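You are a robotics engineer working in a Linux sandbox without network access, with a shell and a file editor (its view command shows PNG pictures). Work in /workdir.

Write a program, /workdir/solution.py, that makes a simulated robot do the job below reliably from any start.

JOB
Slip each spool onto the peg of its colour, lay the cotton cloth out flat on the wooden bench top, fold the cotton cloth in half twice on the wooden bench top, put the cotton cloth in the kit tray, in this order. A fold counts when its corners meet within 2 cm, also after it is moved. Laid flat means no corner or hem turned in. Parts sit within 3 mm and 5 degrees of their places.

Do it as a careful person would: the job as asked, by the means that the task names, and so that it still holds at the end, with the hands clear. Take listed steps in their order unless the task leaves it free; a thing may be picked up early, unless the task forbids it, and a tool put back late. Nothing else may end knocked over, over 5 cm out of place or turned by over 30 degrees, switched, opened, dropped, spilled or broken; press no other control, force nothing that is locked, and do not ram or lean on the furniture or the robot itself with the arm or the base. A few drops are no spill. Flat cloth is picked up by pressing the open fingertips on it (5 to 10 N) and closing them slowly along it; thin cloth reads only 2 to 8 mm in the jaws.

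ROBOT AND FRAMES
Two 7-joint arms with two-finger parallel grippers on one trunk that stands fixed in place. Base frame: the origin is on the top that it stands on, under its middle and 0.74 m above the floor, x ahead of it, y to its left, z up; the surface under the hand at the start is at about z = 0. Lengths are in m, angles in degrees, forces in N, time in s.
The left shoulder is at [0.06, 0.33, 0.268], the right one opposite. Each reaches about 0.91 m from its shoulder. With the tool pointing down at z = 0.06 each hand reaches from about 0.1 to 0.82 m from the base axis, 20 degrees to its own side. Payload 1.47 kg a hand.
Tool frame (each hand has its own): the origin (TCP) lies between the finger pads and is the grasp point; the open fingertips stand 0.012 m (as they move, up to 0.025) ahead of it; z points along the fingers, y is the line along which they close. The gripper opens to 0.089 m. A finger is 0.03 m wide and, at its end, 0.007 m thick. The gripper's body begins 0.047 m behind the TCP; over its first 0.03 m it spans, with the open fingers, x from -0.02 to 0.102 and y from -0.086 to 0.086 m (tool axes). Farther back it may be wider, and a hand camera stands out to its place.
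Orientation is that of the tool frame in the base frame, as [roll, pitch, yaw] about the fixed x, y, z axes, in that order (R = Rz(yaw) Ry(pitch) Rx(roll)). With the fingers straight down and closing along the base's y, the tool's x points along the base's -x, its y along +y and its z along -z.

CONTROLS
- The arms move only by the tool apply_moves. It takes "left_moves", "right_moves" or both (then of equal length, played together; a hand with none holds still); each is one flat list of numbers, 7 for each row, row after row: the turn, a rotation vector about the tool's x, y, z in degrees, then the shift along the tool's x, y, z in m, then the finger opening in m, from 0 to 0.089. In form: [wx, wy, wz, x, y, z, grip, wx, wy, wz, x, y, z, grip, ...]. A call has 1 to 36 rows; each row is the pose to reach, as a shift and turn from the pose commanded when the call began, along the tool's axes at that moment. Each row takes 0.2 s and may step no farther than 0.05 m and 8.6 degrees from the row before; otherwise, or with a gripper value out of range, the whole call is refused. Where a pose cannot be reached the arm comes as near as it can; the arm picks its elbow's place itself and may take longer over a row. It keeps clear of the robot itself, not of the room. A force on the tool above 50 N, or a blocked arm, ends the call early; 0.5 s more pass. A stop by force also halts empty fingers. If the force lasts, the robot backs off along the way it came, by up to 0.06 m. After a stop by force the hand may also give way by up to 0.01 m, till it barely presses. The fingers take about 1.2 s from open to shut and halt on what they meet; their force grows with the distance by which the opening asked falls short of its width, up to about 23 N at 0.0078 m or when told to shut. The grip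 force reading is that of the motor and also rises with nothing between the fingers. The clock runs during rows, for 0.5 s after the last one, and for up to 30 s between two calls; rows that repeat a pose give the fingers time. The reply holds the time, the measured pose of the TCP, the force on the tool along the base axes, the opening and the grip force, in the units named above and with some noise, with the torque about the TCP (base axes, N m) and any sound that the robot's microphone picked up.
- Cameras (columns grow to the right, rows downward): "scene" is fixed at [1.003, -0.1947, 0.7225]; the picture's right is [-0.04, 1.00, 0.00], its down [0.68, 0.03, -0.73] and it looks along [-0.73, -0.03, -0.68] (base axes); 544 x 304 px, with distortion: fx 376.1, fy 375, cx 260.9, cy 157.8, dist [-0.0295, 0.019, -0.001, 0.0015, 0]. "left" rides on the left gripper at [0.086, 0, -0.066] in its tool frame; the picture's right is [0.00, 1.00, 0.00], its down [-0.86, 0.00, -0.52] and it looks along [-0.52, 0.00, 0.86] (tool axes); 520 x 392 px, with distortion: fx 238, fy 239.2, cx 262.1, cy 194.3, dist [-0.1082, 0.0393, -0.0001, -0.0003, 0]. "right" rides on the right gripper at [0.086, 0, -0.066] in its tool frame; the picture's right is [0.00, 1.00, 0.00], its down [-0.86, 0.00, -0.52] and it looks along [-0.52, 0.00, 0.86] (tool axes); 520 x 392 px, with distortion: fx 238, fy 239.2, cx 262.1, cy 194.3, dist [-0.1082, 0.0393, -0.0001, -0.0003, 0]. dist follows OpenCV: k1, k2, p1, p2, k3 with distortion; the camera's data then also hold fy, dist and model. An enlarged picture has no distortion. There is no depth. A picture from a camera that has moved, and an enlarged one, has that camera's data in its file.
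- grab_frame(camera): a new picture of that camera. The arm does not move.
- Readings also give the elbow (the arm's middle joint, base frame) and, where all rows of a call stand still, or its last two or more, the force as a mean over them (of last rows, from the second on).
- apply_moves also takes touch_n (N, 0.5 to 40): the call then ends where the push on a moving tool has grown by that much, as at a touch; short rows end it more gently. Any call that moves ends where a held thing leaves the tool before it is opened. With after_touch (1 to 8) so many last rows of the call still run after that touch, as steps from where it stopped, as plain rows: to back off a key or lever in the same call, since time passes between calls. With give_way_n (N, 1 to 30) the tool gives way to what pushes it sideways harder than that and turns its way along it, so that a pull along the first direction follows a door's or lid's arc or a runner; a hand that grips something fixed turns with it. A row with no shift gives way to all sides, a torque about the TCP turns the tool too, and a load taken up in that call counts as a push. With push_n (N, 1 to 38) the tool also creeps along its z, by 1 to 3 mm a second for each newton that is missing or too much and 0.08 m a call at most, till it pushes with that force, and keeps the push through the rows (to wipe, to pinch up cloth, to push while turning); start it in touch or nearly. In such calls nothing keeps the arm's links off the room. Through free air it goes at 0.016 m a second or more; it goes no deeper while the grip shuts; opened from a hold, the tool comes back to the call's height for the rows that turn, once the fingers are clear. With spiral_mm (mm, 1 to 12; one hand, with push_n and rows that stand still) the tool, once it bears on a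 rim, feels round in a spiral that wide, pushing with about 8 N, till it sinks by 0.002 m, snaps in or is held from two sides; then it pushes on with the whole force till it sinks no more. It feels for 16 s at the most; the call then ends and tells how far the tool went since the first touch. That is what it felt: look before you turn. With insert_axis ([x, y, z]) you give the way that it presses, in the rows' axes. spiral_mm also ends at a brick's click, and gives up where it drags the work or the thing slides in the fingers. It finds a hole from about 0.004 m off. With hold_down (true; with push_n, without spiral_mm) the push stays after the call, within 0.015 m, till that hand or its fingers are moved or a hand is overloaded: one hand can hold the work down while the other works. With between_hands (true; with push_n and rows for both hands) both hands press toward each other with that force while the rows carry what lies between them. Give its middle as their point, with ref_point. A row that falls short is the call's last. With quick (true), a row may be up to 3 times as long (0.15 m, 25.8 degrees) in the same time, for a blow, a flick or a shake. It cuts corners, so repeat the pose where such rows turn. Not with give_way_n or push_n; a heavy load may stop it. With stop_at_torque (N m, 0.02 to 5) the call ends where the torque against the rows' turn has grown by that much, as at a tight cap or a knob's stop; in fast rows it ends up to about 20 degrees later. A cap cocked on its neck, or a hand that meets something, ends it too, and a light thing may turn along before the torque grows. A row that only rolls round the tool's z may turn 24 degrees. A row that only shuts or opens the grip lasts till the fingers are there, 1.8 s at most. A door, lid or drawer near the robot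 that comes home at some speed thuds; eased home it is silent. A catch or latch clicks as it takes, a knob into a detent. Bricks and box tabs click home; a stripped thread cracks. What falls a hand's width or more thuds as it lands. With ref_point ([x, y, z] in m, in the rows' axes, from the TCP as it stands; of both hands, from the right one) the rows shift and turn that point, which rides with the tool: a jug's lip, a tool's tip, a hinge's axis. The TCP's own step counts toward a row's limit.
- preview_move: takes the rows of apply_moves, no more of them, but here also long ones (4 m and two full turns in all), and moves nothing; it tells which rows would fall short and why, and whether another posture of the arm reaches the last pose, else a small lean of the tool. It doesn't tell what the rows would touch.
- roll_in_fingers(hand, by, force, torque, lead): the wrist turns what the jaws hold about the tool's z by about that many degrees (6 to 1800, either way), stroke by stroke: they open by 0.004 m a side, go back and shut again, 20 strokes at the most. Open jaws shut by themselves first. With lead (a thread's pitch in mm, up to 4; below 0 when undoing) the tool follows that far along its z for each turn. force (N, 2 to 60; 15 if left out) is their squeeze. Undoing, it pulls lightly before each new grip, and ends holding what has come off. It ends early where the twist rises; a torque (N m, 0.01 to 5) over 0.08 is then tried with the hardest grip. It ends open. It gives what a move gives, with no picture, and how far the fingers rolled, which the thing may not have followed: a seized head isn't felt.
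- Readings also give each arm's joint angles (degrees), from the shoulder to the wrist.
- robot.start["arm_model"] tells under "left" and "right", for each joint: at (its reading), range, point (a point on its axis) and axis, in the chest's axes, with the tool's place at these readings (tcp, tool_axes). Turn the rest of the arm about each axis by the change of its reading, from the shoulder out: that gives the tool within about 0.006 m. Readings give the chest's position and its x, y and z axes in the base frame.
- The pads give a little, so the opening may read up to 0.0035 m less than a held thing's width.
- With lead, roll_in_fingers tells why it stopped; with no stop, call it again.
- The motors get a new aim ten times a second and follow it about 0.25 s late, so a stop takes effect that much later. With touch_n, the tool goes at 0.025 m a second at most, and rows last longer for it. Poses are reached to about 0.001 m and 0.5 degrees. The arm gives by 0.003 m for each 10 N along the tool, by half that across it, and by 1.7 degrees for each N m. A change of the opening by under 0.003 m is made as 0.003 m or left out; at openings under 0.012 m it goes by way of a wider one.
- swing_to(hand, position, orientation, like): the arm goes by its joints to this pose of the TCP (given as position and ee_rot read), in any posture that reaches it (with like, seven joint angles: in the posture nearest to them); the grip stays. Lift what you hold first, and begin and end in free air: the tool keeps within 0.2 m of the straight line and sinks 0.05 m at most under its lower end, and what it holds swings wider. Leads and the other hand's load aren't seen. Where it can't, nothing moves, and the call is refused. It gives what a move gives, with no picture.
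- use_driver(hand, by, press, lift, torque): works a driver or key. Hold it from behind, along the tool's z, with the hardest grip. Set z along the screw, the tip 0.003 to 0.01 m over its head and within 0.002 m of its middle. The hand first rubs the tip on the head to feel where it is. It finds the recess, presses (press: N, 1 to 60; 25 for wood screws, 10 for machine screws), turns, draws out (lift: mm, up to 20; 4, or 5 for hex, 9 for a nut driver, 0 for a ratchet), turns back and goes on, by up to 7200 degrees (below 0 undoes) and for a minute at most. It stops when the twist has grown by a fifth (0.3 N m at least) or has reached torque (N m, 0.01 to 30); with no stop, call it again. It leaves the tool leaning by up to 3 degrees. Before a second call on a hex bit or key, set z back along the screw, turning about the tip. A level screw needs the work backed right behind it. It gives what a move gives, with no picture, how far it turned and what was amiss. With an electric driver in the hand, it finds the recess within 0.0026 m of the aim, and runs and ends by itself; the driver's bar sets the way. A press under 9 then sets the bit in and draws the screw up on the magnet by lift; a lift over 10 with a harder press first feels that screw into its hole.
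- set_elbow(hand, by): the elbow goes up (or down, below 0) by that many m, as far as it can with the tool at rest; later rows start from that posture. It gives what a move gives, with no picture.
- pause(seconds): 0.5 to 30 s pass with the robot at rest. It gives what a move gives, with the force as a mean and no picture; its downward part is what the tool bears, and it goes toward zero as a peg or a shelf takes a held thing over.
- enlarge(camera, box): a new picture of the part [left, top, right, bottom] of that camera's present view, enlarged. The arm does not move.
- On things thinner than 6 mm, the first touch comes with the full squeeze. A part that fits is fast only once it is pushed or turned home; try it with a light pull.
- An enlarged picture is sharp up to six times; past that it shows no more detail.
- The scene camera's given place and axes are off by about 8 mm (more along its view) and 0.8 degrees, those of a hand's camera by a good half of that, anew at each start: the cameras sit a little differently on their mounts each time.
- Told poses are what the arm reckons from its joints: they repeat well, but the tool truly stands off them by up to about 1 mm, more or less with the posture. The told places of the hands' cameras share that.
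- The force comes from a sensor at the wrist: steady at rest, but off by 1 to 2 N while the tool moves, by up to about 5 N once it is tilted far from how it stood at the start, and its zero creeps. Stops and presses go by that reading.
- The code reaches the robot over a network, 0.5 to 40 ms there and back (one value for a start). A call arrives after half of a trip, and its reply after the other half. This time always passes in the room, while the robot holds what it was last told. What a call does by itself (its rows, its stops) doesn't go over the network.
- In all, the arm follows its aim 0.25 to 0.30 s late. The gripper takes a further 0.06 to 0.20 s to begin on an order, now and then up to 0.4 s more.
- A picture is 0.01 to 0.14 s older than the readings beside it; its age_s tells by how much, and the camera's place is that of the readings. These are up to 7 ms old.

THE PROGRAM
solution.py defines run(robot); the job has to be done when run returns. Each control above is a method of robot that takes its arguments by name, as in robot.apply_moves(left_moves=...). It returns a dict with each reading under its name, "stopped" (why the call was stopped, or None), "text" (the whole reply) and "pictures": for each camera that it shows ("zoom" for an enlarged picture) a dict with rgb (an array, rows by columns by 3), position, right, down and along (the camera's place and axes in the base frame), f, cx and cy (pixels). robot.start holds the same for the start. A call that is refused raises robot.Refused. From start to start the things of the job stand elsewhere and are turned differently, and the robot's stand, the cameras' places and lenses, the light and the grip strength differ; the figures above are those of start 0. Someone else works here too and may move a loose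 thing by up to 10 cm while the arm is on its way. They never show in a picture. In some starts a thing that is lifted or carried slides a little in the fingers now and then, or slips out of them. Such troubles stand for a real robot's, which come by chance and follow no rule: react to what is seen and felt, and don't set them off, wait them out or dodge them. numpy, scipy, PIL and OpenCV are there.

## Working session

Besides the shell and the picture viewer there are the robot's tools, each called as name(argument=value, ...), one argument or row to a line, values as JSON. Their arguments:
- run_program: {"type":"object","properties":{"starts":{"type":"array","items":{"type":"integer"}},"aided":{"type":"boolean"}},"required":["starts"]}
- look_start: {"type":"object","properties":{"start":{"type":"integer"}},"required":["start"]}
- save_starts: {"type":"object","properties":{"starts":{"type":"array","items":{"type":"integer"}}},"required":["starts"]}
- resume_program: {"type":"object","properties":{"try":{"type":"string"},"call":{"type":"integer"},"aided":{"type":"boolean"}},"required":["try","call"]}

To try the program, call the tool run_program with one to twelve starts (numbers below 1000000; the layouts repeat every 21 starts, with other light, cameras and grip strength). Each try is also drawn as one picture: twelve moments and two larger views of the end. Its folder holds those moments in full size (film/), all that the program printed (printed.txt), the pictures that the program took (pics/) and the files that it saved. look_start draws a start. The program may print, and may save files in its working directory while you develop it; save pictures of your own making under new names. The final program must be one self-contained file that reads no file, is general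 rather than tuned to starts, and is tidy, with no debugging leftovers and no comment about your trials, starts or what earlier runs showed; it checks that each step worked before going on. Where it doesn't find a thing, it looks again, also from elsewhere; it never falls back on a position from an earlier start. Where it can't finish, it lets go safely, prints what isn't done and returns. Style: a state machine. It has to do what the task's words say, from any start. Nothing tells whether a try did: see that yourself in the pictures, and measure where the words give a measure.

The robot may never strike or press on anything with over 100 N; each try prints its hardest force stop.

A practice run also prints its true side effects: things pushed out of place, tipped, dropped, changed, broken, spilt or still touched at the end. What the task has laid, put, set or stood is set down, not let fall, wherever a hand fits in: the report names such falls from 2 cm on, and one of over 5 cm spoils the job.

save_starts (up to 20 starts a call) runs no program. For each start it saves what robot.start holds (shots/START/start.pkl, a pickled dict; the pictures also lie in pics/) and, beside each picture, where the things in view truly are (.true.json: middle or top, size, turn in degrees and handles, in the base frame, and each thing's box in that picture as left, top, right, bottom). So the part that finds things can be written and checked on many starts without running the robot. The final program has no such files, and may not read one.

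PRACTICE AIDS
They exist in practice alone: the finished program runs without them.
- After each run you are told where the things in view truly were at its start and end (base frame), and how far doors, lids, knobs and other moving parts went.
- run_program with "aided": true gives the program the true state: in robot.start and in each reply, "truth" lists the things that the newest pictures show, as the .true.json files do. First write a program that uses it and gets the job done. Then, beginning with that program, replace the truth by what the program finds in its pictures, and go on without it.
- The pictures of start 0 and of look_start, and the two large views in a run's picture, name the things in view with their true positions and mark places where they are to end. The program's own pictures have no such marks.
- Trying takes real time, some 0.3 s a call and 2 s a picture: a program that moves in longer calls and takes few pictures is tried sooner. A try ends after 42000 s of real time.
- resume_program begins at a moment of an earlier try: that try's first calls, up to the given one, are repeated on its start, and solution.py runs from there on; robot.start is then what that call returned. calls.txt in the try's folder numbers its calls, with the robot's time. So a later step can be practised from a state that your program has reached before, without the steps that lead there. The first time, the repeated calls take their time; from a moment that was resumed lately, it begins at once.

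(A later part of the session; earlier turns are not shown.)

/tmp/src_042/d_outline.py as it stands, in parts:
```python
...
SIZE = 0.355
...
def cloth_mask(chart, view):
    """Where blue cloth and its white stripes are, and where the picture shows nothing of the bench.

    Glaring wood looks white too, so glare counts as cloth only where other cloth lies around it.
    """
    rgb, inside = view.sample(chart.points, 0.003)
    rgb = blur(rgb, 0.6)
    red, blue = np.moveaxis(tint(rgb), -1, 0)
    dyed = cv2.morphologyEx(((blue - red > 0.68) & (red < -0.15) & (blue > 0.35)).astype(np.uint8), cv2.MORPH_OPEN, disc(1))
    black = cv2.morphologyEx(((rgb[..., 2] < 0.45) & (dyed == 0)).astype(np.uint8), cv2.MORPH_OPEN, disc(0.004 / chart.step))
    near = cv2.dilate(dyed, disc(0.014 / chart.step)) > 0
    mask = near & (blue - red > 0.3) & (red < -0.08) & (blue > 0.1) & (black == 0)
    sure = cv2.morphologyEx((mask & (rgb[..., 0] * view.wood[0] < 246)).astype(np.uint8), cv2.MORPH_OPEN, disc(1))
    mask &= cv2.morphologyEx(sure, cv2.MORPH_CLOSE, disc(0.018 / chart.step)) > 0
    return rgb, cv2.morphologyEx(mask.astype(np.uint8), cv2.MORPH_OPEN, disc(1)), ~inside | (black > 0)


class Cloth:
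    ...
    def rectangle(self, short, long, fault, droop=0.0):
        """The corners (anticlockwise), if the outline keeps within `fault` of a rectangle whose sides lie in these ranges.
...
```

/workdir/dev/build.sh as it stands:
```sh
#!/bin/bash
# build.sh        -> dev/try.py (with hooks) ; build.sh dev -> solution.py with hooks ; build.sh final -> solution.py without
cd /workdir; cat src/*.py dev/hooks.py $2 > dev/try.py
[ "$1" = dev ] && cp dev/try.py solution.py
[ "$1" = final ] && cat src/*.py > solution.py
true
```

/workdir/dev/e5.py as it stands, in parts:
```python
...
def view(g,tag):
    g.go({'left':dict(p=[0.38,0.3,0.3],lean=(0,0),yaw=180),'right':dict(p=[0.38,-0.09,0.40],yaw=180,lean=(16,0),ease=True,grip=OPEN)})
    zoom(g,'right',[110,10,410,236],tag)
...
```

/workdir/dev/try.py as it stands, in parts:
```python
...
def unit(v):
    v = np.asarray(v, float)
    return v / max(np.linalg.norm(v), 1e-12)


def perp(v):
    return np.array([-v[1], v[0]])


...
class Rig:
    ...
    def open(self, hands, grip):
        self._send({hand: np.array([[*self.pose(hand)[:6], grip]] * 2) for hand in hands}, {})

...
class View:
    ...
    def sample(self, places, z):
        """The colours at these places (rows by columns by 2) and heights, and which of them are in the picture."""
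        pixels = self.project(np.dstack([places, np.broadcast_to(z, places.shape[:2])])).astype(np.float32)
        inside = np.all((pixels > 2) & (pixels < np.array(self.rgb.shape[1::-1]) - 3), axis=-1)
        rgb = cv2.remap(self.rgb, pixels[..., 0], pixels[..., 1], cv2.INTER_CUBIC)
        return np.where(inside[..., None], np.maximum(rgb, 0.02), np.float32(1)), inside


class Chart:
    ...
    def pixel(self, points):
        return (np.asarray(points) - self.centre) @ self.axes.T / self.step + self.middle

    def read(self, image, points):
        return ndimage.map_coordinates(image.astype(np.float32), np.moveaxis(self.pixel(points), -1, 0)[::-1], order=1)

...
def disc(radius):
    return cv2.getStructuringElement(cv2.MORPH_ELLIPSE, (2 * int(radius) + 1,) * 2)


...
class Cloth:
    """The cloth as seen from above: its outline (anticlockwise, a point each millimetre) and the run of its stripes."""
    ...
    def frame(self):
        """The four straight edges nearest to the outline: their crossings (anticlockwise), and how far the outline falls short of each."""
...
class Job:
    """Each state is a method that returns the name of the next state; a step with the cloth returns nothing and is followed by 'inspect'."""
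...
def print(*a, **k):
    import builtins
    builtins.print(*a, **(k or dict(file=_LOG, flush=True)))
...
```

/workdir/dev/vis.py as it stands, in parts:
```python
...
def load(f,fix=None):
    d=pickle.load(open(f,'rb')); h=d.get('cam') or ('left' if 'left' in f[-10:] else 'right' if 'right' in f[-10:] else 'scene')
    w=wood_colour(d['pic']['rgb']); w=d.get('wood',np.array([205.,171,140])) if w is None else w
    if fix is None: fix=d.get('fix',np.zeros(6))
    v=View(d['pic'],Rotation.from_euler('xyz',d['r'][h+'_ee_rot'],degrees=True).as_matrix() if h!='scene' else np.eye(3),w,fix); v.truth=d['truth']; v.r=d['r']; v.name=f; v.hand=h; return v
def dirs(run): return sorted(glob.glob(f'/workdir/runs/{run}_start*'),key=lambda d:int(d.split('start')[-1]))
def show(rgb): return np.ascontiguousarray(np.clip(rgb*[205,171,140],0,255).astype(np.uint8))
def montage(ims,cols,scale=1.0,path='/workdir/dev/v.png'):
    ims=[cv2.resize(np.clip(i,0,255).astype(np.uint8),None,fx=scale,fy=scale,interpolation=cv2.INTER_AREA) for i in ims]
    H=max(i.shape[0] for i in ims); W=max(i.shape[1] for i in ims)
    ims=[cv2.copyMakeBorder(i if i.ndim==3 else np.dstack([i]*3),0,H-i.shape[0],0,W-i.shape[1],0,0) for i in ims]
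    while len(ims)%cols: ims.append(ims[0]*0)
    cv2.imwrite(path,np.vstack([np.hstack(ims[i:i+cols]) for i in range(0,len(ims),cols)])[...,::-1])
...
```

```bash
cd /workdir && cat src/b_sight.py; cat dev/top.py; ls runs/042_start118/*inspect*right* | head -30
```

```text
# ---------------------------------------------------------------- pictures

class View:
    """A picture with the place of its camera. Its colours are scaled so that the bench's wood is (1, 1, 1).

    `fix` is the mounting error of the camera: a shift and a rotation vector in the frame of the tool.
    """

    def __init__(self, picture, tool, wood, fix=np.zeros(6)):
        self.picture, self.tool, self.wood = picture, tool, wood
        self.rgb = ((picture['rgb'] + 4.0) / wood).astype(np.float32)
        turn = tool @ Rotation.from_rotvec(fix[3:]).as_matrix() @ tool.T
        self.position = np.array(picture['position']) + tool @ fix[:3]
        self.axes = turn @ np.array([picture['right'], picture['down'], picture['along']], float).T
        self.matrix = np.array([[picture['f'], 0, picture['cx']], [0, picture.get('fy', picture['f']), picture['cy']], [0, 0, 1.0]])
        self.lens = np.array(picture.get('dist', np.zeros(5)), float)

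    def placed(self, position, axes):
        other = copy.copy(self)
        other.position, other.axes = position, axes
        return other

    def refixed(self, fix):
        plain = np.array([self.picture[k] for k in ('right', 'down', 'along')], float).T
        return self.placed(self.picture['position'] + self.tool @ fix[:3],
                           self.tool @ Rotation.from_rotvec(fix[3:]).as_matrix() @ self.tool.T @ plain)

    def project(self, points):
        seen = (np.asarray(points, float) - self.position) @ self.axes
        flat = seen[..., :2] / np.maximum(seen[..., 2:], 1e-3)
        x, y = np.moveaxis(np.clip(flat, -2, 2), -1, 0)
        k1, k2, p1, p2, k3 = self.lens
        r2 = x * x + y * y
        gain = 1 + r2 * (k1 + r2 * (k2 + r2 * k3))
        bent = np.stack([x * gain + 2 * p1 * x * y + p2 * (r2 + 2 * x * x), y * gain + p1 * (r2 + 2 * y * y) + 2 * p2 * x * y], -1)
        return bent * self.matrix.diagonal()[:2] + self.matrix[:2, 2]

    def ground(self, pixels):
        flat = cv2.undistortPoints(np.asarray(pixels, float).reshape(-1, 1, 2), self.matrix, self.lens)[:, 0]
        rays = np.c_[flat, np.ones(len(flat))] @ self.axes.T
        return self.position[:2] - rays[:, :2] * self.position[2] / np.minimum(rays[:, 2:], -1e-3)

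    def middle(self):
        return self.ground([self.matrix[0, 2], 0.7 * self.matrix[1, 2]])[0]

    def sample(self, places, z):
        """The colours at these places (rows by columns by 2) and heights, and which of them are in the picture."""
        pixels = self.project(np.dstack([places, np.broadcast_to(z, places.shape[:2])])).astype(np.float32)
        inside = np.all((pixels > 2) & (pixels < np.array(self.rgb.shape[1::-1]) - 3), axis=-1)
        rgb = cv2.remap(self.rgb, pixels[..., 0], pixels[..., 1], cv2.INTER_CUBIC)
        return np.where(inside[..., None], np.maximum(rgb, 0.02), np.float32(1)), inside


class Chart:
    """A raster over the bench: columns run along `heading`, rows along the direction 90 degrees to its left."""

    def __init__(self, centre, half, step, heading=0.0):
        self.centre, self.step = np.array(centre[:2], float), step
        self.axes = np.array([towards(heading), towards(heading + 90)])
        self.middle = np.round(np.broadcast_to(half, 2) / step)
        columns, rows = np.meshgrid(*(np.arange(2 * m + 1) for m in self.middle))
        self.points = self.place(np.stack([columns, rows], -1))

    def place(self, pixels):
        return self.centre + (np.asarray(pixels) - self.middle) * self.step @ self.axes

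    def pixel(self, points):
        return (np.asarray(points) - self.centre) @ self.axes.T / self.step + self.middle

    def read(self, image, points):
        return ndimage.map_coordinates(image.astype(np.float32), np.moveaxis(self.pixel(points), -1, 0)[::-1], order=1)

    def ring_mean(self, image, inner, outer):
        span = np.arange(-int(outer / self.step), int(outer / self.step) + 1) * self.step
        radius = np.hypot(span, span[:, None])
        ring = (radius >= inner) & (radius <= outer)
        return cv2.filter2D(image.astype(np.float32), -1, ring / ring.sum())

    def peaks(self, score, least, apart):
        best = (score > least) & (score == ndimage.maximum_filter(score, 2 * int(apart / self.step) + 1))
        found = []
        for point in self.points[best][np.argsort(-score[best])]:
            if all(dist(point, other) > apart for other in found):
                found.append(point)
        return found


def blur(image, sigma):
    return cv2.GaussianBlur(image.astype(np.float32), (0, 0), sigma)


def disc(radius):
    return cv2.getStructuringElement(cv2.MORPH_ELLIPSE, (2 * int(radius) + 1,) * 2)


def tint(rgb):
    return np.log(rgb[..., ::2] / rgb[..., 1:2])


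def off_tint(rgb, wanted):
    return np.linalg.norm(tint(rgb) - wanted, axis=-1)


def is_wood(rgb):
    return (off_tint(rgb, (0, 0)) < 0.17) & (rgb[..., 1] > 0.4)


def wood_colour(rgb):
    """The colour of the wood in a raw picture, or None if there is too little of it."""
    red, green, blue = np.moveaxis(blur(rgb, 1.5), -1, 0)
    wood = (red > 1.12 * blue) & (red > 1.02 * green) & (red < 1.5 * green) & (blue > 0.5 * red) & (red > 70) & (red < 250)
    return np.median(rgb[wood], axis=0) + 4.0 if wood.mean() > 0.2 else None


def wood_grain(chart, view):
    """The fine pattern of the wood as seen on the bench's plane, and where there is wood."""
    rgb, inside = view.sample(chart.points, 0.0)
    wood = cv2.erode((inside & is_wood(blur(rgb, 1))).astype(np.uint8), disc(2)).astype(np.float32)
    light = np.log(rgb[..., 1:].mean(-1))
    grain = (blur(light, 0.8) - blur(light * wood, 4) / (blur(wood, 4) + 1e-6)) * wood
    return np.clip(grain, -0.04, 0.04), wood > 0


def match_grain(chart, first, second, reach, size=14):
    """Patches of wood seen in both pictures: their places in each, and how firmly the grain pins them down."""
    (a, in_a), (b, in_b) = first, second
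    both = cv2.blur((in_a & in_b).astype(np.float32), (2 * size + 1,) * 2)
    edge, found = size + reach, []
    for row, column in itertools.product(*(range(edge, length - edge, size) for length in a.shape)):
        if both[row, column] < 0.9:
            continue
        patch = a[row - size:row + size + 1, column - size:column + size + 1]
        score = cv2.matchTemplate(b[row - edge:row + edge + 1, column - edge:column + edge + 1], patch, cv2.TM_CCOEFF_NORMED)
        i, j = np.unravel_index(score.argmax(), score.shape)
        if score[i, j] < 0.55 or not (0 < i < 2 * reach and 0 < j < 2 * reach):
            continue
        s = score[i - 1:i + 2, j - 1:j + 2].astype(float)
        cross = (s[2, 2] + s[0, 0] - s[2, 0] - s[0, 2]) / 4
        peak = -np.array([[s[1, 0] + s[1, 2] - 2 * s[1, 1], cross], [cross, s[0, 1] + s[2, 1] - 2 * s[1, 1]]])
        if np.linalg.eigvalsh(peak)[0] > 0.005:
            shift = np.linalg.solve(peak, [(s[1, 2] - s[1, 0]) / 2, (s[2, 1] - s[0, 1]) / 2]) + [j - reach, i - reach]
            found.append(([*chart.place([column, row]), 0], [*chart.place([column, row] + shift), 0],
                          np.linalg.cholesky(peak / (1.05 - s[1, 1])) / chart.step))
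    return found


def calibrate(views, chart, bare):
    """The mounting error that makes the bare wood look the same in all views of a hand camera, or None."""
    fix = np.zeros(6)
    for reach in (12, 6, 3):
        now = [view.refixed(fix) for view in views]
        grains = [(grain, wood & bare) for grain, wood in (wood_grain(chart, view) for view in now)]
        pairs = []
        for i, j in itertools.combinations(range(len(views)), 2):
            found = match_grain(chart, grains[i], grains[j], reach)
            if found:
                here, there, firm = map(np.array, zip(*found))
                pairs.append((i, j, now[i].project(here), now[j].project(there), firm))
        if not pairs:
            return None

        def misfit(guess):
            seen = [view.refixed(guess) for view in views]
            apart = [np.einsum('ni,nij->nj', seen[i].ground(a) - seen[j].ground(b), firm).ravel() for i, j, a, b, firm in pairs]
            return np.concatenate(apart + [guess / 0.04])

        for scale in (0.2 * reach, 0.05 * reach):
            fix = optimize.least_squares(misfit, fix, loss='cauchy', f_scale=scale, x_scale=0.01, ftol=1e-5).x
    agreeing = np.sum(np.abs(misfit(fix)).reshape(-1, 2).max(1) < 0.4)
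    return fix if len(views) >= 3 and agreeing > 60 and np.abs(fix).max() < 0.04 else None


def bench_edges(views, chart):
    """The front and the right edge of the bench: beyond them, the wood of the floor shifts from view to view."""
    alike, power = 0.0, 0.0
    for (a, in_a), (b, in_b) in itertools.combinations([wood_grain(chart, view) for view in views], 2):
        alike, power = alike + a * b, power + (a * a + b * b) / 2 * (in_a & in_b)
    vote = np.where(power > 0, blur(alike, 2) / (blur(power, 2) + 1e-9) - 0.4, -0.02)
    front, right = vote.shape[1] - 1, 0
    for _ in range(2):
        front = np.cumsum(vote[right:].sum(0)).argmax()
        right = len(vote) - 1 - np.cumsum(vote[::-1, :front].sum(1)).argmax()
    return chart.place([front, right]) + [-0.011, 0.015]


class Eyes:
    """The two hand cameras and the fixed one."""
    WOOD = np.array([205.0, 171.0, 140.0])

    def __init__(self, rig):
        self.rig = rig
        self.fix = {hand: np.zeros(6) for hand in HANDS}
        self.wood, self.mount = {}, {}

    def _view(self, hand, picture):
        wood = wood_colour(picture['rgb'])
        if wood is not None:
            self.wood[hand] = wood
        return View(picture, self.rig.axes(hand), self.wood.get(hand, self.WOOD), self.fix[hand])

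    def scene(self):
        picture = self.rig.call('grab_frame', camera='scene')['pictures']['scene']
        wood = wood_colour(picture['rgb'])
        return View(picture, np.eye(3), self.WOOD if wood is None else wood)

    def wide(self, hand):
        view = self._view(hand, self.rig.call('grab_frame', camera=hand)['pictures'][hand])
        plain = view.refixed(np.zeros(6))
        self.mount[hand] = plain.placed(view.tool.T @ (plain.position - self.rig.position(hand)), view.tool.T @ plain.axes)
        return view

    def close(self, hand, centre, half, heights=(0.0,)):
        """An enlarged picture of what lies within `half` of this place."""
        mount, tool = self.mount[hand], self.rig.axes(hand)
        camera = mount.placed(self.rig.position(hand) + tool @ mount.position, tool @ mount.axes)
        pixels = camera.project([[*(centre[:2] + half * towards(a)), z] for a in range(0, 360, 30) for z in heights])
        frame = np.array(mount.rgb.shape[1::-1])
        size = frame * np.clip((np.ptp(pixels, axis=0) / frame).max(), 0.17, 1.0)
        corner = np.clip((pixels.min(0) + pixels.max(0) - size) / 2, 0, frame - size)
        if size[0] > 0.85 * frame[0]:
            return self.wide(hand)
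        box = [int(v) for v in (*corner, *(corner + size))]
        return self._view(hand, self.rig.call('enlarge', camera=hand, box=box)['pictures']['zoom'])
# top.py RUN cols scale start:call ...   rectified top views (x up, y left) with true corners
from vis import *
run,cols,sc=sys.argv[1],int(sys.argv[2]),float(sys.argv[3]); ims=[]; half=float(os.environ.get('HALF',0.23))
for a in sys.argv[4:]:
    s,k=a.split(':'); f=glob.glob(f'/workdir/runs/{run}_start{s}/k{int(k):03d}_*.pkl')[0]; v=load(f)
    c=[t for t in v.truth if 'own_corners' in t][0]; C=np.array(c['own_corners']); mid=(C[:,:2].min(0)+C[:,:2].max(0))/2 if c['lies_open']>0.7 else np.array(c['centre'][:2])
    ch=Chart(mid,half,half/230,-90); im=show(v.sample(ch.points,0.003)[0])[::-1].copy()
    for i,p in enumerate(C):
        q=ch.pixel(p[:2]); q=(int(q[0]),int(im.shape[0]-1-q[1])); cv2.circle(im,q,3,(255,0,0),-1); cv2.putText(im,f'{i} z{round(p[2]*1000)}',(q[0]-14,q[1]-6),0,0.42,(200,0,0),1)
    cv2.putText(im,f"{a} open {c['lies_open']} top {c['top_z']}",(3,13),0,0.5,(0,0,0),1); ims.append(im)
montage(ims,cols,sc)
runs/042_start118/k072_inspect0_right.pkl
runs/042_start118/k086_inspect0_right.pkl
runs/042_start118/k105_inspect0_right.pkl
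runs/042_start118/k118_inspect0_right.pkl
runs/042_start118/k137_inspect0_right.pkl
runs/042_start118/k150_inspect0_right.pkl
runs/042_start118/k167_inspect0_right.pkl
runs/042_start118/k182_inspect0_right.pkl
runs/042_start118/k193_inspect0_right.pkl
runs/042_start118/k206_inspect0_right.pkl
runs/042_start118/k227_inspect0_right.pkl
runs/042_start118/k240_inspect0_right.pkl
runs/042_start118/k256_inspect1_right.pkl
runs/042_start118/k263_inspect1_right.pkl
runs/042_start118/k275_inspect0_right.pkl
runs/042_start118/k294_inspect0_right.pkl
runs/042_start118/k312_inspect0_right.pkl
runs/042_start118/k325_inspect0_right.pkl
runs/042_start118/k343_inspect0_right.pkl
runs/042_start118/k356_inspect0_right.pkl
runs/042_start118/k369_inspect0_right.pkl
runs/042_start118/k386_inspect0_right.pkl
runs/042_start118/k402_inspect1_right.pkl
runs/042_start118/k409_inspect1_right.pkl
runs/042_start118/k427_inspect2_right.pkl
runs/042_start118/k436_inspect2_right.pkl
runs/042_start118/k443_inspect2_right.pkl
```

```bash
cd /workdir && cat dev/vis.py; dev/build.sh x >/dev/null; cd dev && python3 - <<'E'
from vis import *
ims=[]
for k in (118,150,167,263,275,325):
    f=glob.glob(f'/workdir/runs/042_start118/k{k:03d}_*right.pkl')[0]; v=load(f)
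    c=[t for t in v.truth if 'own_corners' in t][0]; mid=np.array(c['centre'][:2])
    cl=Cloth(v,mid,0.25); im=show(v.sample(cl.chart.points,0.003)[0]).copy()
    cv2.polylines(im,[np.round(cl.chart.pixel(cl.outline)).astype(np.int32)],True,(255,0,0),1)
    cv2.putText(im,f'{k} wood {v.wood.round()}',(3,13),0,0.5,(0,0,0),1)
    ims.append(im)
montage(ims,3,1.0)
E
```

```text
import pickle,glob,sys,os,numpy as np,cv2,time,json
ns={}
exec(''.join(open(f).read() for f in sorted(glob.glob('/workdir/src/*.py'))),ns); globals().update(ns)
np.set_printoptions(precision=3,suppress=True,linewidth=200)
def load(f,fix=None):
    d=pickle.load(open(f,'rb')); h=d.get('cam') or ('left' if 'left' in f[-10:] else 'right' if 'right' in f[-10:] else 'scene')
    w=wood_colour(d['pic']['rgb']); w=d.get('wood',np.array([205.,171,140])) if w is None else w
    if fix is None: fix=d.get('fix',np.zeros(6))
    v=View(d['pic'],Rotation.from_euler('xyz',d['r'][h+'_ee_rot'],degrees=True).as_matrix() if h!='scene' else np.eye(3),w,fix); v.truth=d['truth']; v.r=d['r']; v.name=f; v.hand=h; return v
def dirs(run): return sorted(glob.glob(f'/workdir/runs/{run}_start*'),key=lambda d:int(d.split('start')[-1]))
def show(rgb): return np.ascontiguousarray(np.clip(rgb*[205,171,140],0,255).astype(np.uint8))
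def montage(ims,cols,scale=1.0,path='/workdir/dev/v.png'):
    ims=[cv2.resize(np.clip(i,0,255).astype(np.uint8),None,fx=scale,fy=scale,interpolation=cv2.INTER_AREA) for i in ims]
    H=max(i.shape[0] for i in ims); W=max(i.shape[1] for i in ims)
    ims=[cv2.copyMakeBorder(i if i.ndim==3 else np.dstack([i]*3),0,H-i.shape[0],0,W-i.shape[1],0,0) for i in ims]
    while len(ims)%cols: ims.append(ims[0]*0)
    cv2.imwrite(path,np.vstack([np.hstack(ims[i:i+cols]) for i in range(0,len(ims),cols)])[...,::-1])
if os.path.exists('/workdir/dev/v.png'): os.remove('/workdir/dev/v.png')
```

View /workdir/dev/v.png

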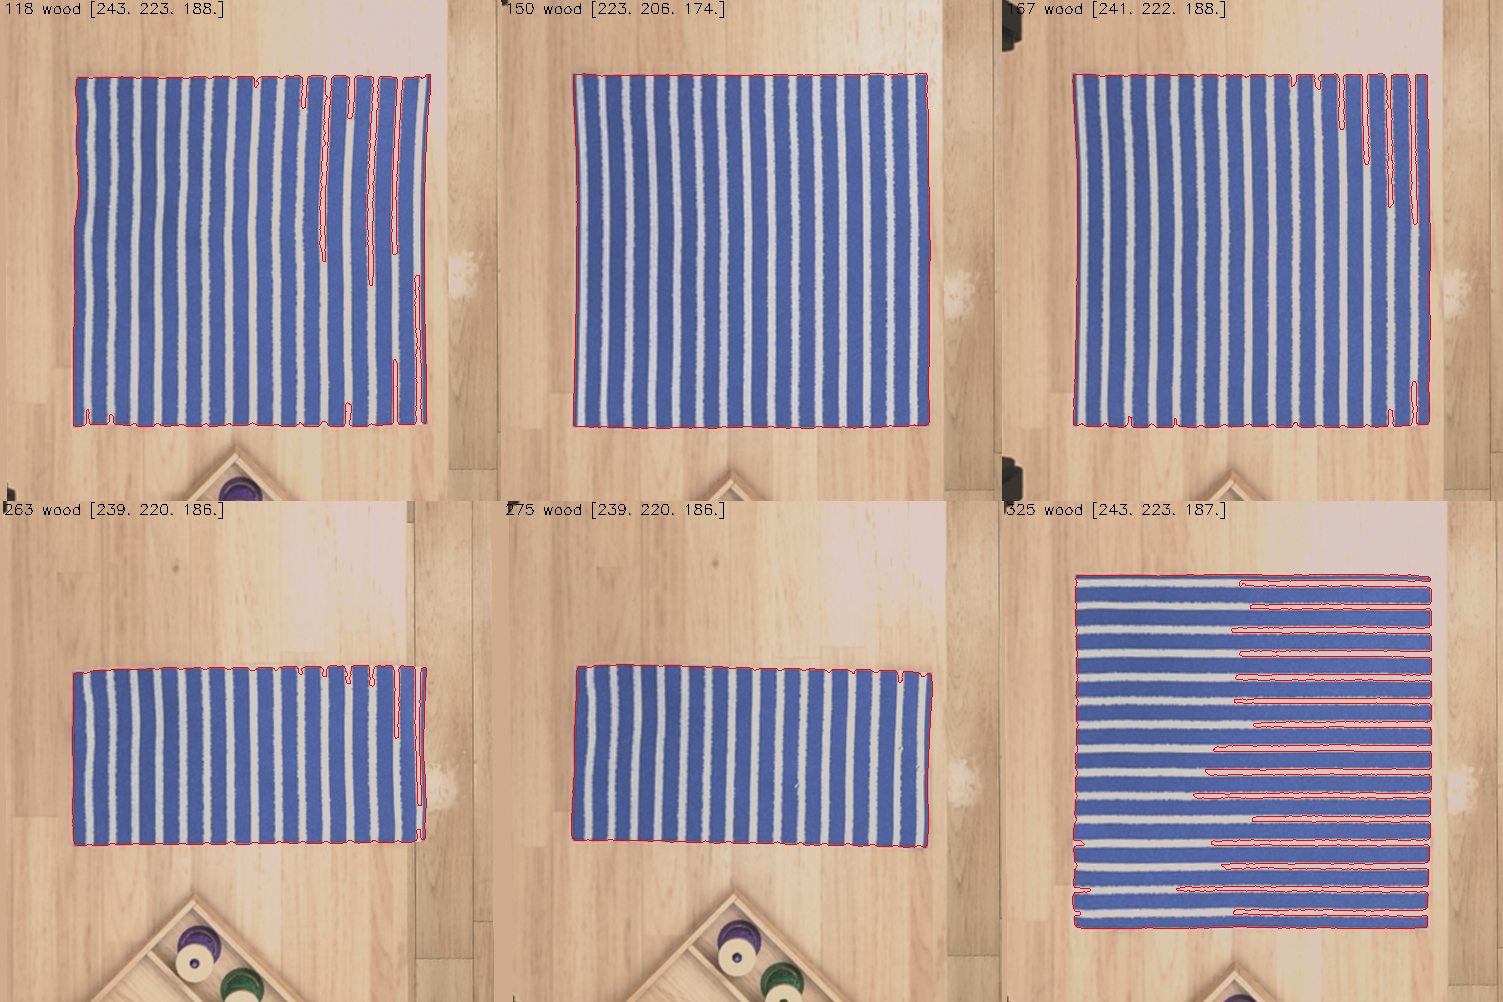

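```bash
cd /workdir && cp -r src /tmp/src_042b && python3 - <<'E'
p='src/d_outline.py'; s=open(p).read()
old="""    mask = near & (blue - red > 0.3) & (red < -0.08) & (blue > 0.1) & (black == 0)
    sure = cv2.morphologyEx((mask & (rgb[..., 0] * view.wood[0] < 246)).astype(np.uint8), cv2.MORPH_OPEN, disc(1))
"""
new="""    glare = rgb * view.wood > 246
    mask = near & ((blue - red > 0.3) & (red < -0.08) & (blue > 0.1) | glare[..., 2]) & (black == 0)
    sure = cv2.morphologyEx((mask & ~glare[..., 0]).astype(np.uint8), cv2.MORPH_OPEN, disc(1))
"""
assert old in s; open(p,'w').write(s.replace(old,new))
E
cd dev && cat > segcmp.py <<'E'
from vis import *
import re
old={}; exec(''.join(open(f).read() for f in sorted(glob.glob('/tmp/src_042b/*.py'))),old)
n=0;bad=[0,0]
for run in sys.argv[1:]:
  for d in dirs(run):
    for f in sorted(glob.glob(d+'/k*_inspect*_right.pkl')):
        v=load(f); c=[t for t in v.truth if 'own_corners' in t]
        if not c: continue
        c=c[0]; k=int(f.split('inspect')[1][0]); C=np.array(c['own_corners'])
        if C[:,2].min()<-0.03 or (k==0 and c['lies_open']<0.97): continue
        r=[]
        for K in (old['Cloth'],Cloth):
            try:
                cl=K(v,np.array(c['centre'][:2]),0.33); r.append((round(cl.area/SIZE**2,3),round(len(cl.outline)/1000,2),cl.rectangle(*Job.SHAPES[k],droop=0.02*(k>0)) is not None, int(cl.cut.sum())))
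            except Exception as e: r.append((0,0,False,0))
        n+=1; bad[0]+=not r[0][2]; bad[1]+=not r[1][2]
        if r[0][2]!=r[1][2] or not r[1][2] or abs(r[0][0]-r[1][0])>0.005: print(f[14:],c['lies_open'],c['top_z'],r,v.wood.round(),flush=True)
print(n,bad)
E
timeout 570 python3 segcmp.py 042 041 040
```

```text
042_start118/k118_inspect0_right.pkl 0.99 0.008 [(0.935, 3.23, False, 0), (0.97, 1.41, True, 0)] [243. 223. 188.]
042_start118/k167_inspect0_right.pkl 1.0 0.004 [(0.966, 2.46, False, 0), (0.987, 1.42, True, 0)] [241. 222. 188.]
042_start118/k193_inspect0_right.pkl 1.0 0.009 [(0.976, 1.4, False, 0), (0.977, 1.4, False, 0)] [224. 207. 175.]
042_start118/k263_inspect1_right.pkl 0.5 0.006 [(0.48, 1.59, False, 0), (0.49, 1.05, True, 0)] [239. 220. 186.]
042_start118/k325_inspect0_right.pkl 1.0 0.005 [(0.868, 7.58, False, 0), (0.994, 1.41, True, 0)] [243. 223. 187.]
042_start129/k333_inspect0_right.pkl 1.0 0.007 [(0.983, 1.39, False, 0), (0.983, 1.39, False, 0)] [228. 202. 170.]
042_start129/k364_inspect0_right.pkl 0.98 0.012 [(0.987, 1.4, False, 0), (0.987, 1.4, False, 0)] [220. 195. 165.]
042_start129/k521_inspect2_right.pkl 0.23 0.04 [(0, 0, False, 0), (0, 0, False, 0)] [186. 165. 139.]
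042_start129/k525_inspect2_right.pkl 0.23 0.04 [(0.099, 0.48, False, 150), (0.099, 0.48, False, 150)] [204. 181. 152.]
042_start129/k529_inspect2_right.pkl 0.23 0.04 [(0.193, 0.81, False, 25), (0.193, 0.81, False, 25)] [206. 182. 153.]
041_start108/k231_inspect2_right.pkl 0.26 0.022 [(0, 0, False, 0), (0, 0, False, 0)] [209. 180. 149.]
041_start108/k235_inspect2_right.pkl 0.26 0.022 [(0.119, 0.51, False, 180), (0.119, 0.51, False, 180)] [184. 157. 131.]
041_start108/k239_inspect2_right.pkl 0.26 0.022 [(0.231, 0.71, False, 0), (0.231, 0.71, False, 0)] [220. 187. 156.]
041_start111/k398_inspect0_right.pkl 1.0 0.012 [(0.99, 1.41, False, 0), (0.99, 1.41, False, 0)] [240. 203. 163.]
041_start112/k116_inspect0_right.pkl 0.98 0.009 [(0.987, 1.47, False, 0), (0.987, 1.47, False, 0)] [219. 177. 137.]
339 [15, 11]
```

```bash
cd /workdir/dev && python3 - <<'E'
from vis import *
ims=[]
for f in ('042_start118/k193','042_start129/k333','042_start129/k364','041_start111/k398','041_start112/k116','041_start108/k239'):
    f=glob.glob(f'/workdir/runs/{f}_*right.pkl')[0]; v=load(f)
    c=[t for t in v.truth if 'own_corners' in t][0]; mid=np.array(c['centre'][:2]); C=np.array(c['own_corners'])
    cl=Cloth(v,mid,0.25); im=show(v.sample(cl.chart.points,0.003)[0]).copy()
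    cv2.polylines(im,[np.round(cl.chart.pixel(cl.outline)).astype(np.int32)],True,(255,0,0),1)
    fr=cl.frame(); cv2.polylines(im,[np.round(cl.chart.pixel(fr[0])).astype(np.int32)],True,(0,160,0),1)
    for p in C: cv2.circle(im,np.round(cl.chart.pixel(p[:2])).astype(int),3,(255,255,0),-1)
    corners=fr[0]; sides=np.roll(corners,1,axis=0)-corners
    astray = np.min([np.abs((cl.outline - corner) @ perp(unit(side))) for corner, side in zip(corners, sides)], axis=0)
    print(f[14:],(fr[1]*1000).round(),(np.linalg.norm(sides,axis=1)*1000).round(),astray.max().round(4),(C*1000).round())
    cv2.putText(im,f[14:],(3,13),0,0.5,(0,0,0),1)
    ims.append(im)
montage(ims,3,1.0)
E
```

```text
042_start118/k193_inspect0_right.pkl [ 1.  3. 10.  2.] [357. 355. 350. 342.] 0.0083 [[ 302.  104.    1.]
 [ 206. -235.    1.]
 [ 550. -320.    1.]
 [ 633.   25.    0.]]
042_start129/k333_inspect0_right.pkl [ 2.  6. 25.  5.] [356. 354. 352. 350.] 0.0184 [[ 251. -268.    1.]
 [ 286.   45.    1.]
 [ 607.   80.    1.]
 [ 602. -273.    1.]]
042_start129/k364_inspect0_right.pkl [ 4. 11.  5.  1.] [357. 351. 352. 353.] 0.0082 [[ 250.   93.    1.]
 [ 596.   88.    4.]
 [ 607. -259.    1.]
 [ 250. -258.    1.]]
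041_start111/k398_inspect0_right.pkl [ 4. 12.  2.  2.] [356. 353. 354. 352.] 0.0086 [[ 206.   94.    1.]
 [ 199. -253.    8.]
 [ 553. -271.    1.]
 [ 556.   71.    7.]]
041_start112/k116_inspect0_right.pkl [4. 4. 0. 2.] [354. 355. 351. 349.] 0.0106 [[ 248.   -1.    1.]
 [ 250. -354.    1.]
 [ 605. -354.    1.]
 [ 603.   -3.    1.]]
041_start108/k239_inspect2_right.pkl [14.  3. 13.  4.] [172. 186. 160. 164.] 0.0221 [[239. 437.   8.]
 [241. 435.   7.]
 [238. 433.   7.]
 [246. 437.  11.]]
```

View /workdir/dev/v.png

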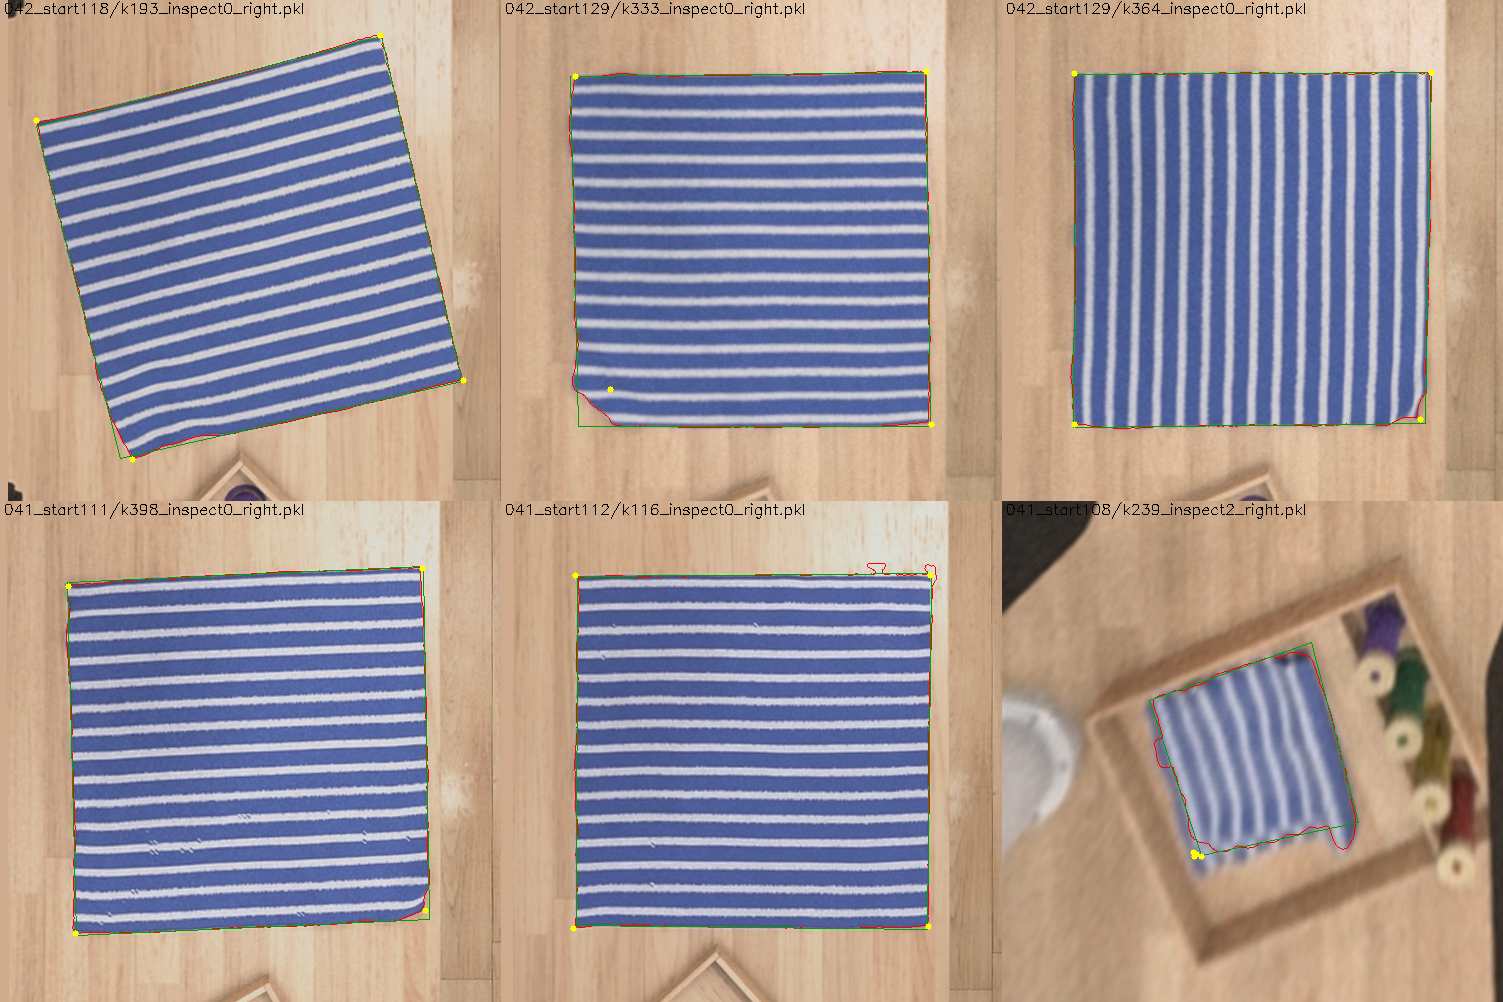

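```bash
cd /workdir && cat dev/l0.py; cat dev/dry.py | head -150; sed -n '/^STATE bring_out/,/^STATE fold_twice/p' runs/042_start120/log.txt | cut -c1-200 | head -40
```

```text
import os; os.environ['OMP_NUM_THREADS']=os.environ['OPENBLAS_NUM_THREADS']='1'
import sys,time; sys.path.insert(0,'/workdir/dev')
from fake import *
n=int(os.environ.get('N',0)); ns=load(n,'/workdir/dev/try.py'); f=Fake(n,ns); ns['STOP_AT']=(os.environ.get('AT','fold_once'),); ns['run'](f)
globals().update({k:v for k,v in ns.items() if k not in ('__name__','print','log')}); job=Dev.job; rig,place,brink,fold,stow,fingers=job.rig,job.place,job.brink,job.folding,job.stowing,job.fingers
exec(open(sys.argv[1]).read())
import os; os.environ['OMP_NUM_THREADS']=os.environ['OPENBLAS_NUM_THREADS']='1'
import sys,time; sys.path.insert(0,'/workdir/dev')
from fake import *
cv2.setNumThreads(1)
n=int(sys.argv[1]); ns=load(n,'/workdir/dev/try.py'); f=Fake(n,ns); t=time.time(); ns['run'](f); L=open('log.txt').read().splitlines()
short={'survey':'V','mount_spools':'M','feel_edge':'E','inspect':'.','spread':'S','haul':'h','fold_once':'1','bring_out':'b','fold_twice':'2','turn_round':'r','stow':'T','finish':'F','smooth':'m','pat':'p'}
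print(n,''.join(short[l.split()[1]] if l.startswith('STATE') else '!' if l.startswith('TROUBLE') else 'd' if l.startswith('DRAW (True') else '' for l in L),'sim',f.r['time_s'],'cpu',round(time.time()-t),L[-1],*[l[:330] for l in L if l.startswith('TROUBLE')][:1])
STATE bring_out t 304.4 real 677
  [178] t=306.3 r swing p=[0.4915, -0.119, 0.1596] o=[-180, 0, 0] F=[0.2, -0.2, -0.1] w=0.0884 gf=0.1 j=[29, 7, -3, 121, 0, 53, 26]  
  [179] t=307.3 r p=[0.4928, -0.1187, 0.0876] o=[180, 0, 0] F=[0.2, 0.0, 0.1] w=0.0888 gf=0.1 j=[29, 14, -3, 125, 1, 41, 25]  
  [180] t=308.4 r p=[0.4909, -0.1185, 0.0235] o=[-180, 0, 0] F=[-0.2, -0.2, 0.0] w=0.0884 gf=0.1 j=[28, 22, -2, 126, 2, 32, 25]  
  [181] t=311.7 r p=[0.5295, -0.1178, 0.0135] o=[-180, 0, 0] F=[-1.4, -0.2, 5.2] w=0.0892 gf=1.0 j=[26, 28, -2, 118, 2, 34, 23] push_n=5 
  [182] t=312.9 r p=[0.5283, -0.119, 0.1068] o=[-180, 0, 0] F=[0.3, -0.1, -0.3] w=0.0884 gf=0.0 j=[26, 17, -2, 117, 1, 46, 24]  
STATE inspect t 312.9 real 695
  [183] t=315.1 r p=[0.3516, -0.1195, 0.4337] o=[180, 17, 0] F=[0.0, -0.4, -0.4] w=0.0884 gf=0.0 j=[33, -31, 7, 116, -7, 82, 40]  
SEEN inspect1 area 0.492 cut 0 ('corners', [[590, -205], [592, -31], [237, -33], [234, -208]], 'sides', [356, 174, 354, 175], 'gaps', [1, 2, 0, 5]) -> fold_twice
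TRUE inspect1 call 185 [[594, -203, 0], [590, -203, -2], [233, -206, 2], [244, -205, 3]] open 0.51 top 0.012 spread [11, 361]
STATE fold_twice t 315.1 real 698
STATE bring_out t 492.3 real 1174
  [289] t=494.2 r swing p=[0.4931, -0.1179, 0.1596] o=[-180, 0, 0] F=[0.2, -0.5, 0.0] w=0.0888 gf=0.0 j=[29, 7, -3, 120, 0, 53, 26]  
  [290] t=495.3 r p=[0.4924, -0.1182, 0.0871] o=[180, 0, 0] F=[0.6, 0.0, 0.1] w=0.0888 gf=0.0 j=[28, 14, -2, 125, 1, 41, 25]  
  [291] t=496.4 r p=[0.4937, -0.1182, 0.024] o=[180, 0, 0] F=[0.3, -0.3, 0.0] w=0.0888 gf=0.1 j=[28, 22, -2, 126, 1, 32, 25]  
  [292] t=499.8 r p=[0.5307, -0.117, 0.0133] o=[180, 0, 0] F=[-2.0, -0.3, 6.0] w=0.0888 gf=0.5 j=[26, 28, -2, 118, 2, 34, 23] push_n=5 
  [293] t=501.0 r p=[0.5296, -0.1181, 0.1084] o=[180, 0, 0] F=[0.0, 0.0, 0.0] w=0.0888 gf=0.0 j=[26, 17, -2, 116, 1, 47, 24]  
STATE inspect t 501.0 real 1193
  [294] t=503.2 r p=[0.3518, -0.119, 0.4314] o=[-180, 17, 0] F=[0.5, -0.3, -0.9] w=0.0888 gf=0.0 j=[33, -31, 7, 116, -7, 82, 39]  
SEEN inspect1 area 0.498 cut 0 ('corners', [[591, -206], [592, -29], [236, -32], [236, -208]], 'sides', [355, 178, 356, 176], 'gaps', [2, 4, 1, 3]) -> fold_twice
TRUE inspect1 call 296 [[595, -203, -4], [590, -204, -5], [234, -207, 1], [242, -206, 2]] open 0.52 top 0.011 spread [8, 361]
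STATE fold_twice t 503.2 real 1195
STATE bring_out t 556.2 real 1347
  [325] t=558.8 r p=[0.5029, -0.1246, 0.0876] o=[179, 0, 0] F=[0.3, -0.2, -0.1] w=0.0888 gf=0.1 j=[29, 15, -4, 123, 2, 42, 25]  
  [326] t=559.9 r p=[0.5022, -0.1245, 0.0232] o=[179, 0, 0] F=[0.4, -0.3, 0.3] w=0.0888 gf=0.1 j=[28, 23, -3, 124, 2, 33, 24]  
  [327] t=562.8 r p=[0.5298, -0.1238, 0.0144] o=[180, 0, 0] F=[-1.4, -0.3, 5.4] w=0.0888 gf=0.3 j=[27, 28, -3, 119, 3, 34, 22] push_n=5 
  [328] t=564.7 r p=[0.5292, -0.1249, 0.1058] o=[180, 0, 0] F=[0.6, -0.3, -0.2] w=0.0888 gf=0.1 j=[27, 17, -4, 117, 2, 46, 23]  
STATE inspect t 564.7 real 1364
  [329] t=566.2 r p=[0.4408, -0.1252, 0.2802] o=[-180, 17, 0] F=[0.3, -0.4, -0.6] w=0.0888 gf=0.0 j=[31, -20, 1, 133, -10, 53, 37]  
SEEN inspect2 area 0.242 cut 0 ('corners', [[590, -210], [592, -38], [419, -36], [415, -214]], 'sides', [175, 172, 173, 178], 'gaps', [2, 3, 1, 3]) -> stow
TRUE inspect2 call 331 [[593, -40, -2], [587, -39, 5], [590, -39, -12], [590, -40, -2]] open 0.26 top 0.019 spread [8, 17]
STATE stow t 566.2 real 1366
CLAMP (False, lwall-13)
CLAMP (False, lwall-23)
CLAMP (False, lwall-67)
  [332] t=569.9 r swing p=[0.6172, -0.2475, 0.1594] o=[6, -5, 52] F=[0.1, -0.4, 0.0] w=0.0888 gf=0.0 j=[-8, 32, -2, 94, 52, 80, 142]  
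  [333] t=573.6 l swing p=[0.617, -0.0013, 0.1597] o=[-6, -6, -52] F=[0.7, 0.7, 0.3] w=0.0888 gf=0.1 j=[16, 34, 1, 92, 61, 61, 155]  
  [334] t=574.5 l p=[0.6176, -0.0013, 0.0882] o=[-6, -6, -52] F=[0.9, 0.3, 0.9] w=0.08 gf=0.0 j=[15, 42, 3, 92, 65, 57, 147]  
  [334] t=574.5 r p=[0.6179, -0.2478, 0.0877] o=[6, -6, 52] F=[0.7, -1.1, 0.0] w=0.0796 gf=0.1 j=[-8, 39, -1, 94, 53, 75, 136]  
  [335] t=576.7 l p=[0.5919, -0.0628, 0.0051] o=[-6, -5, -52] F=[0.5, 0.3, 0.5] w=0.08 gf=0.0 j=[20, 51, 7, 90, 71, 47, 142]  
```

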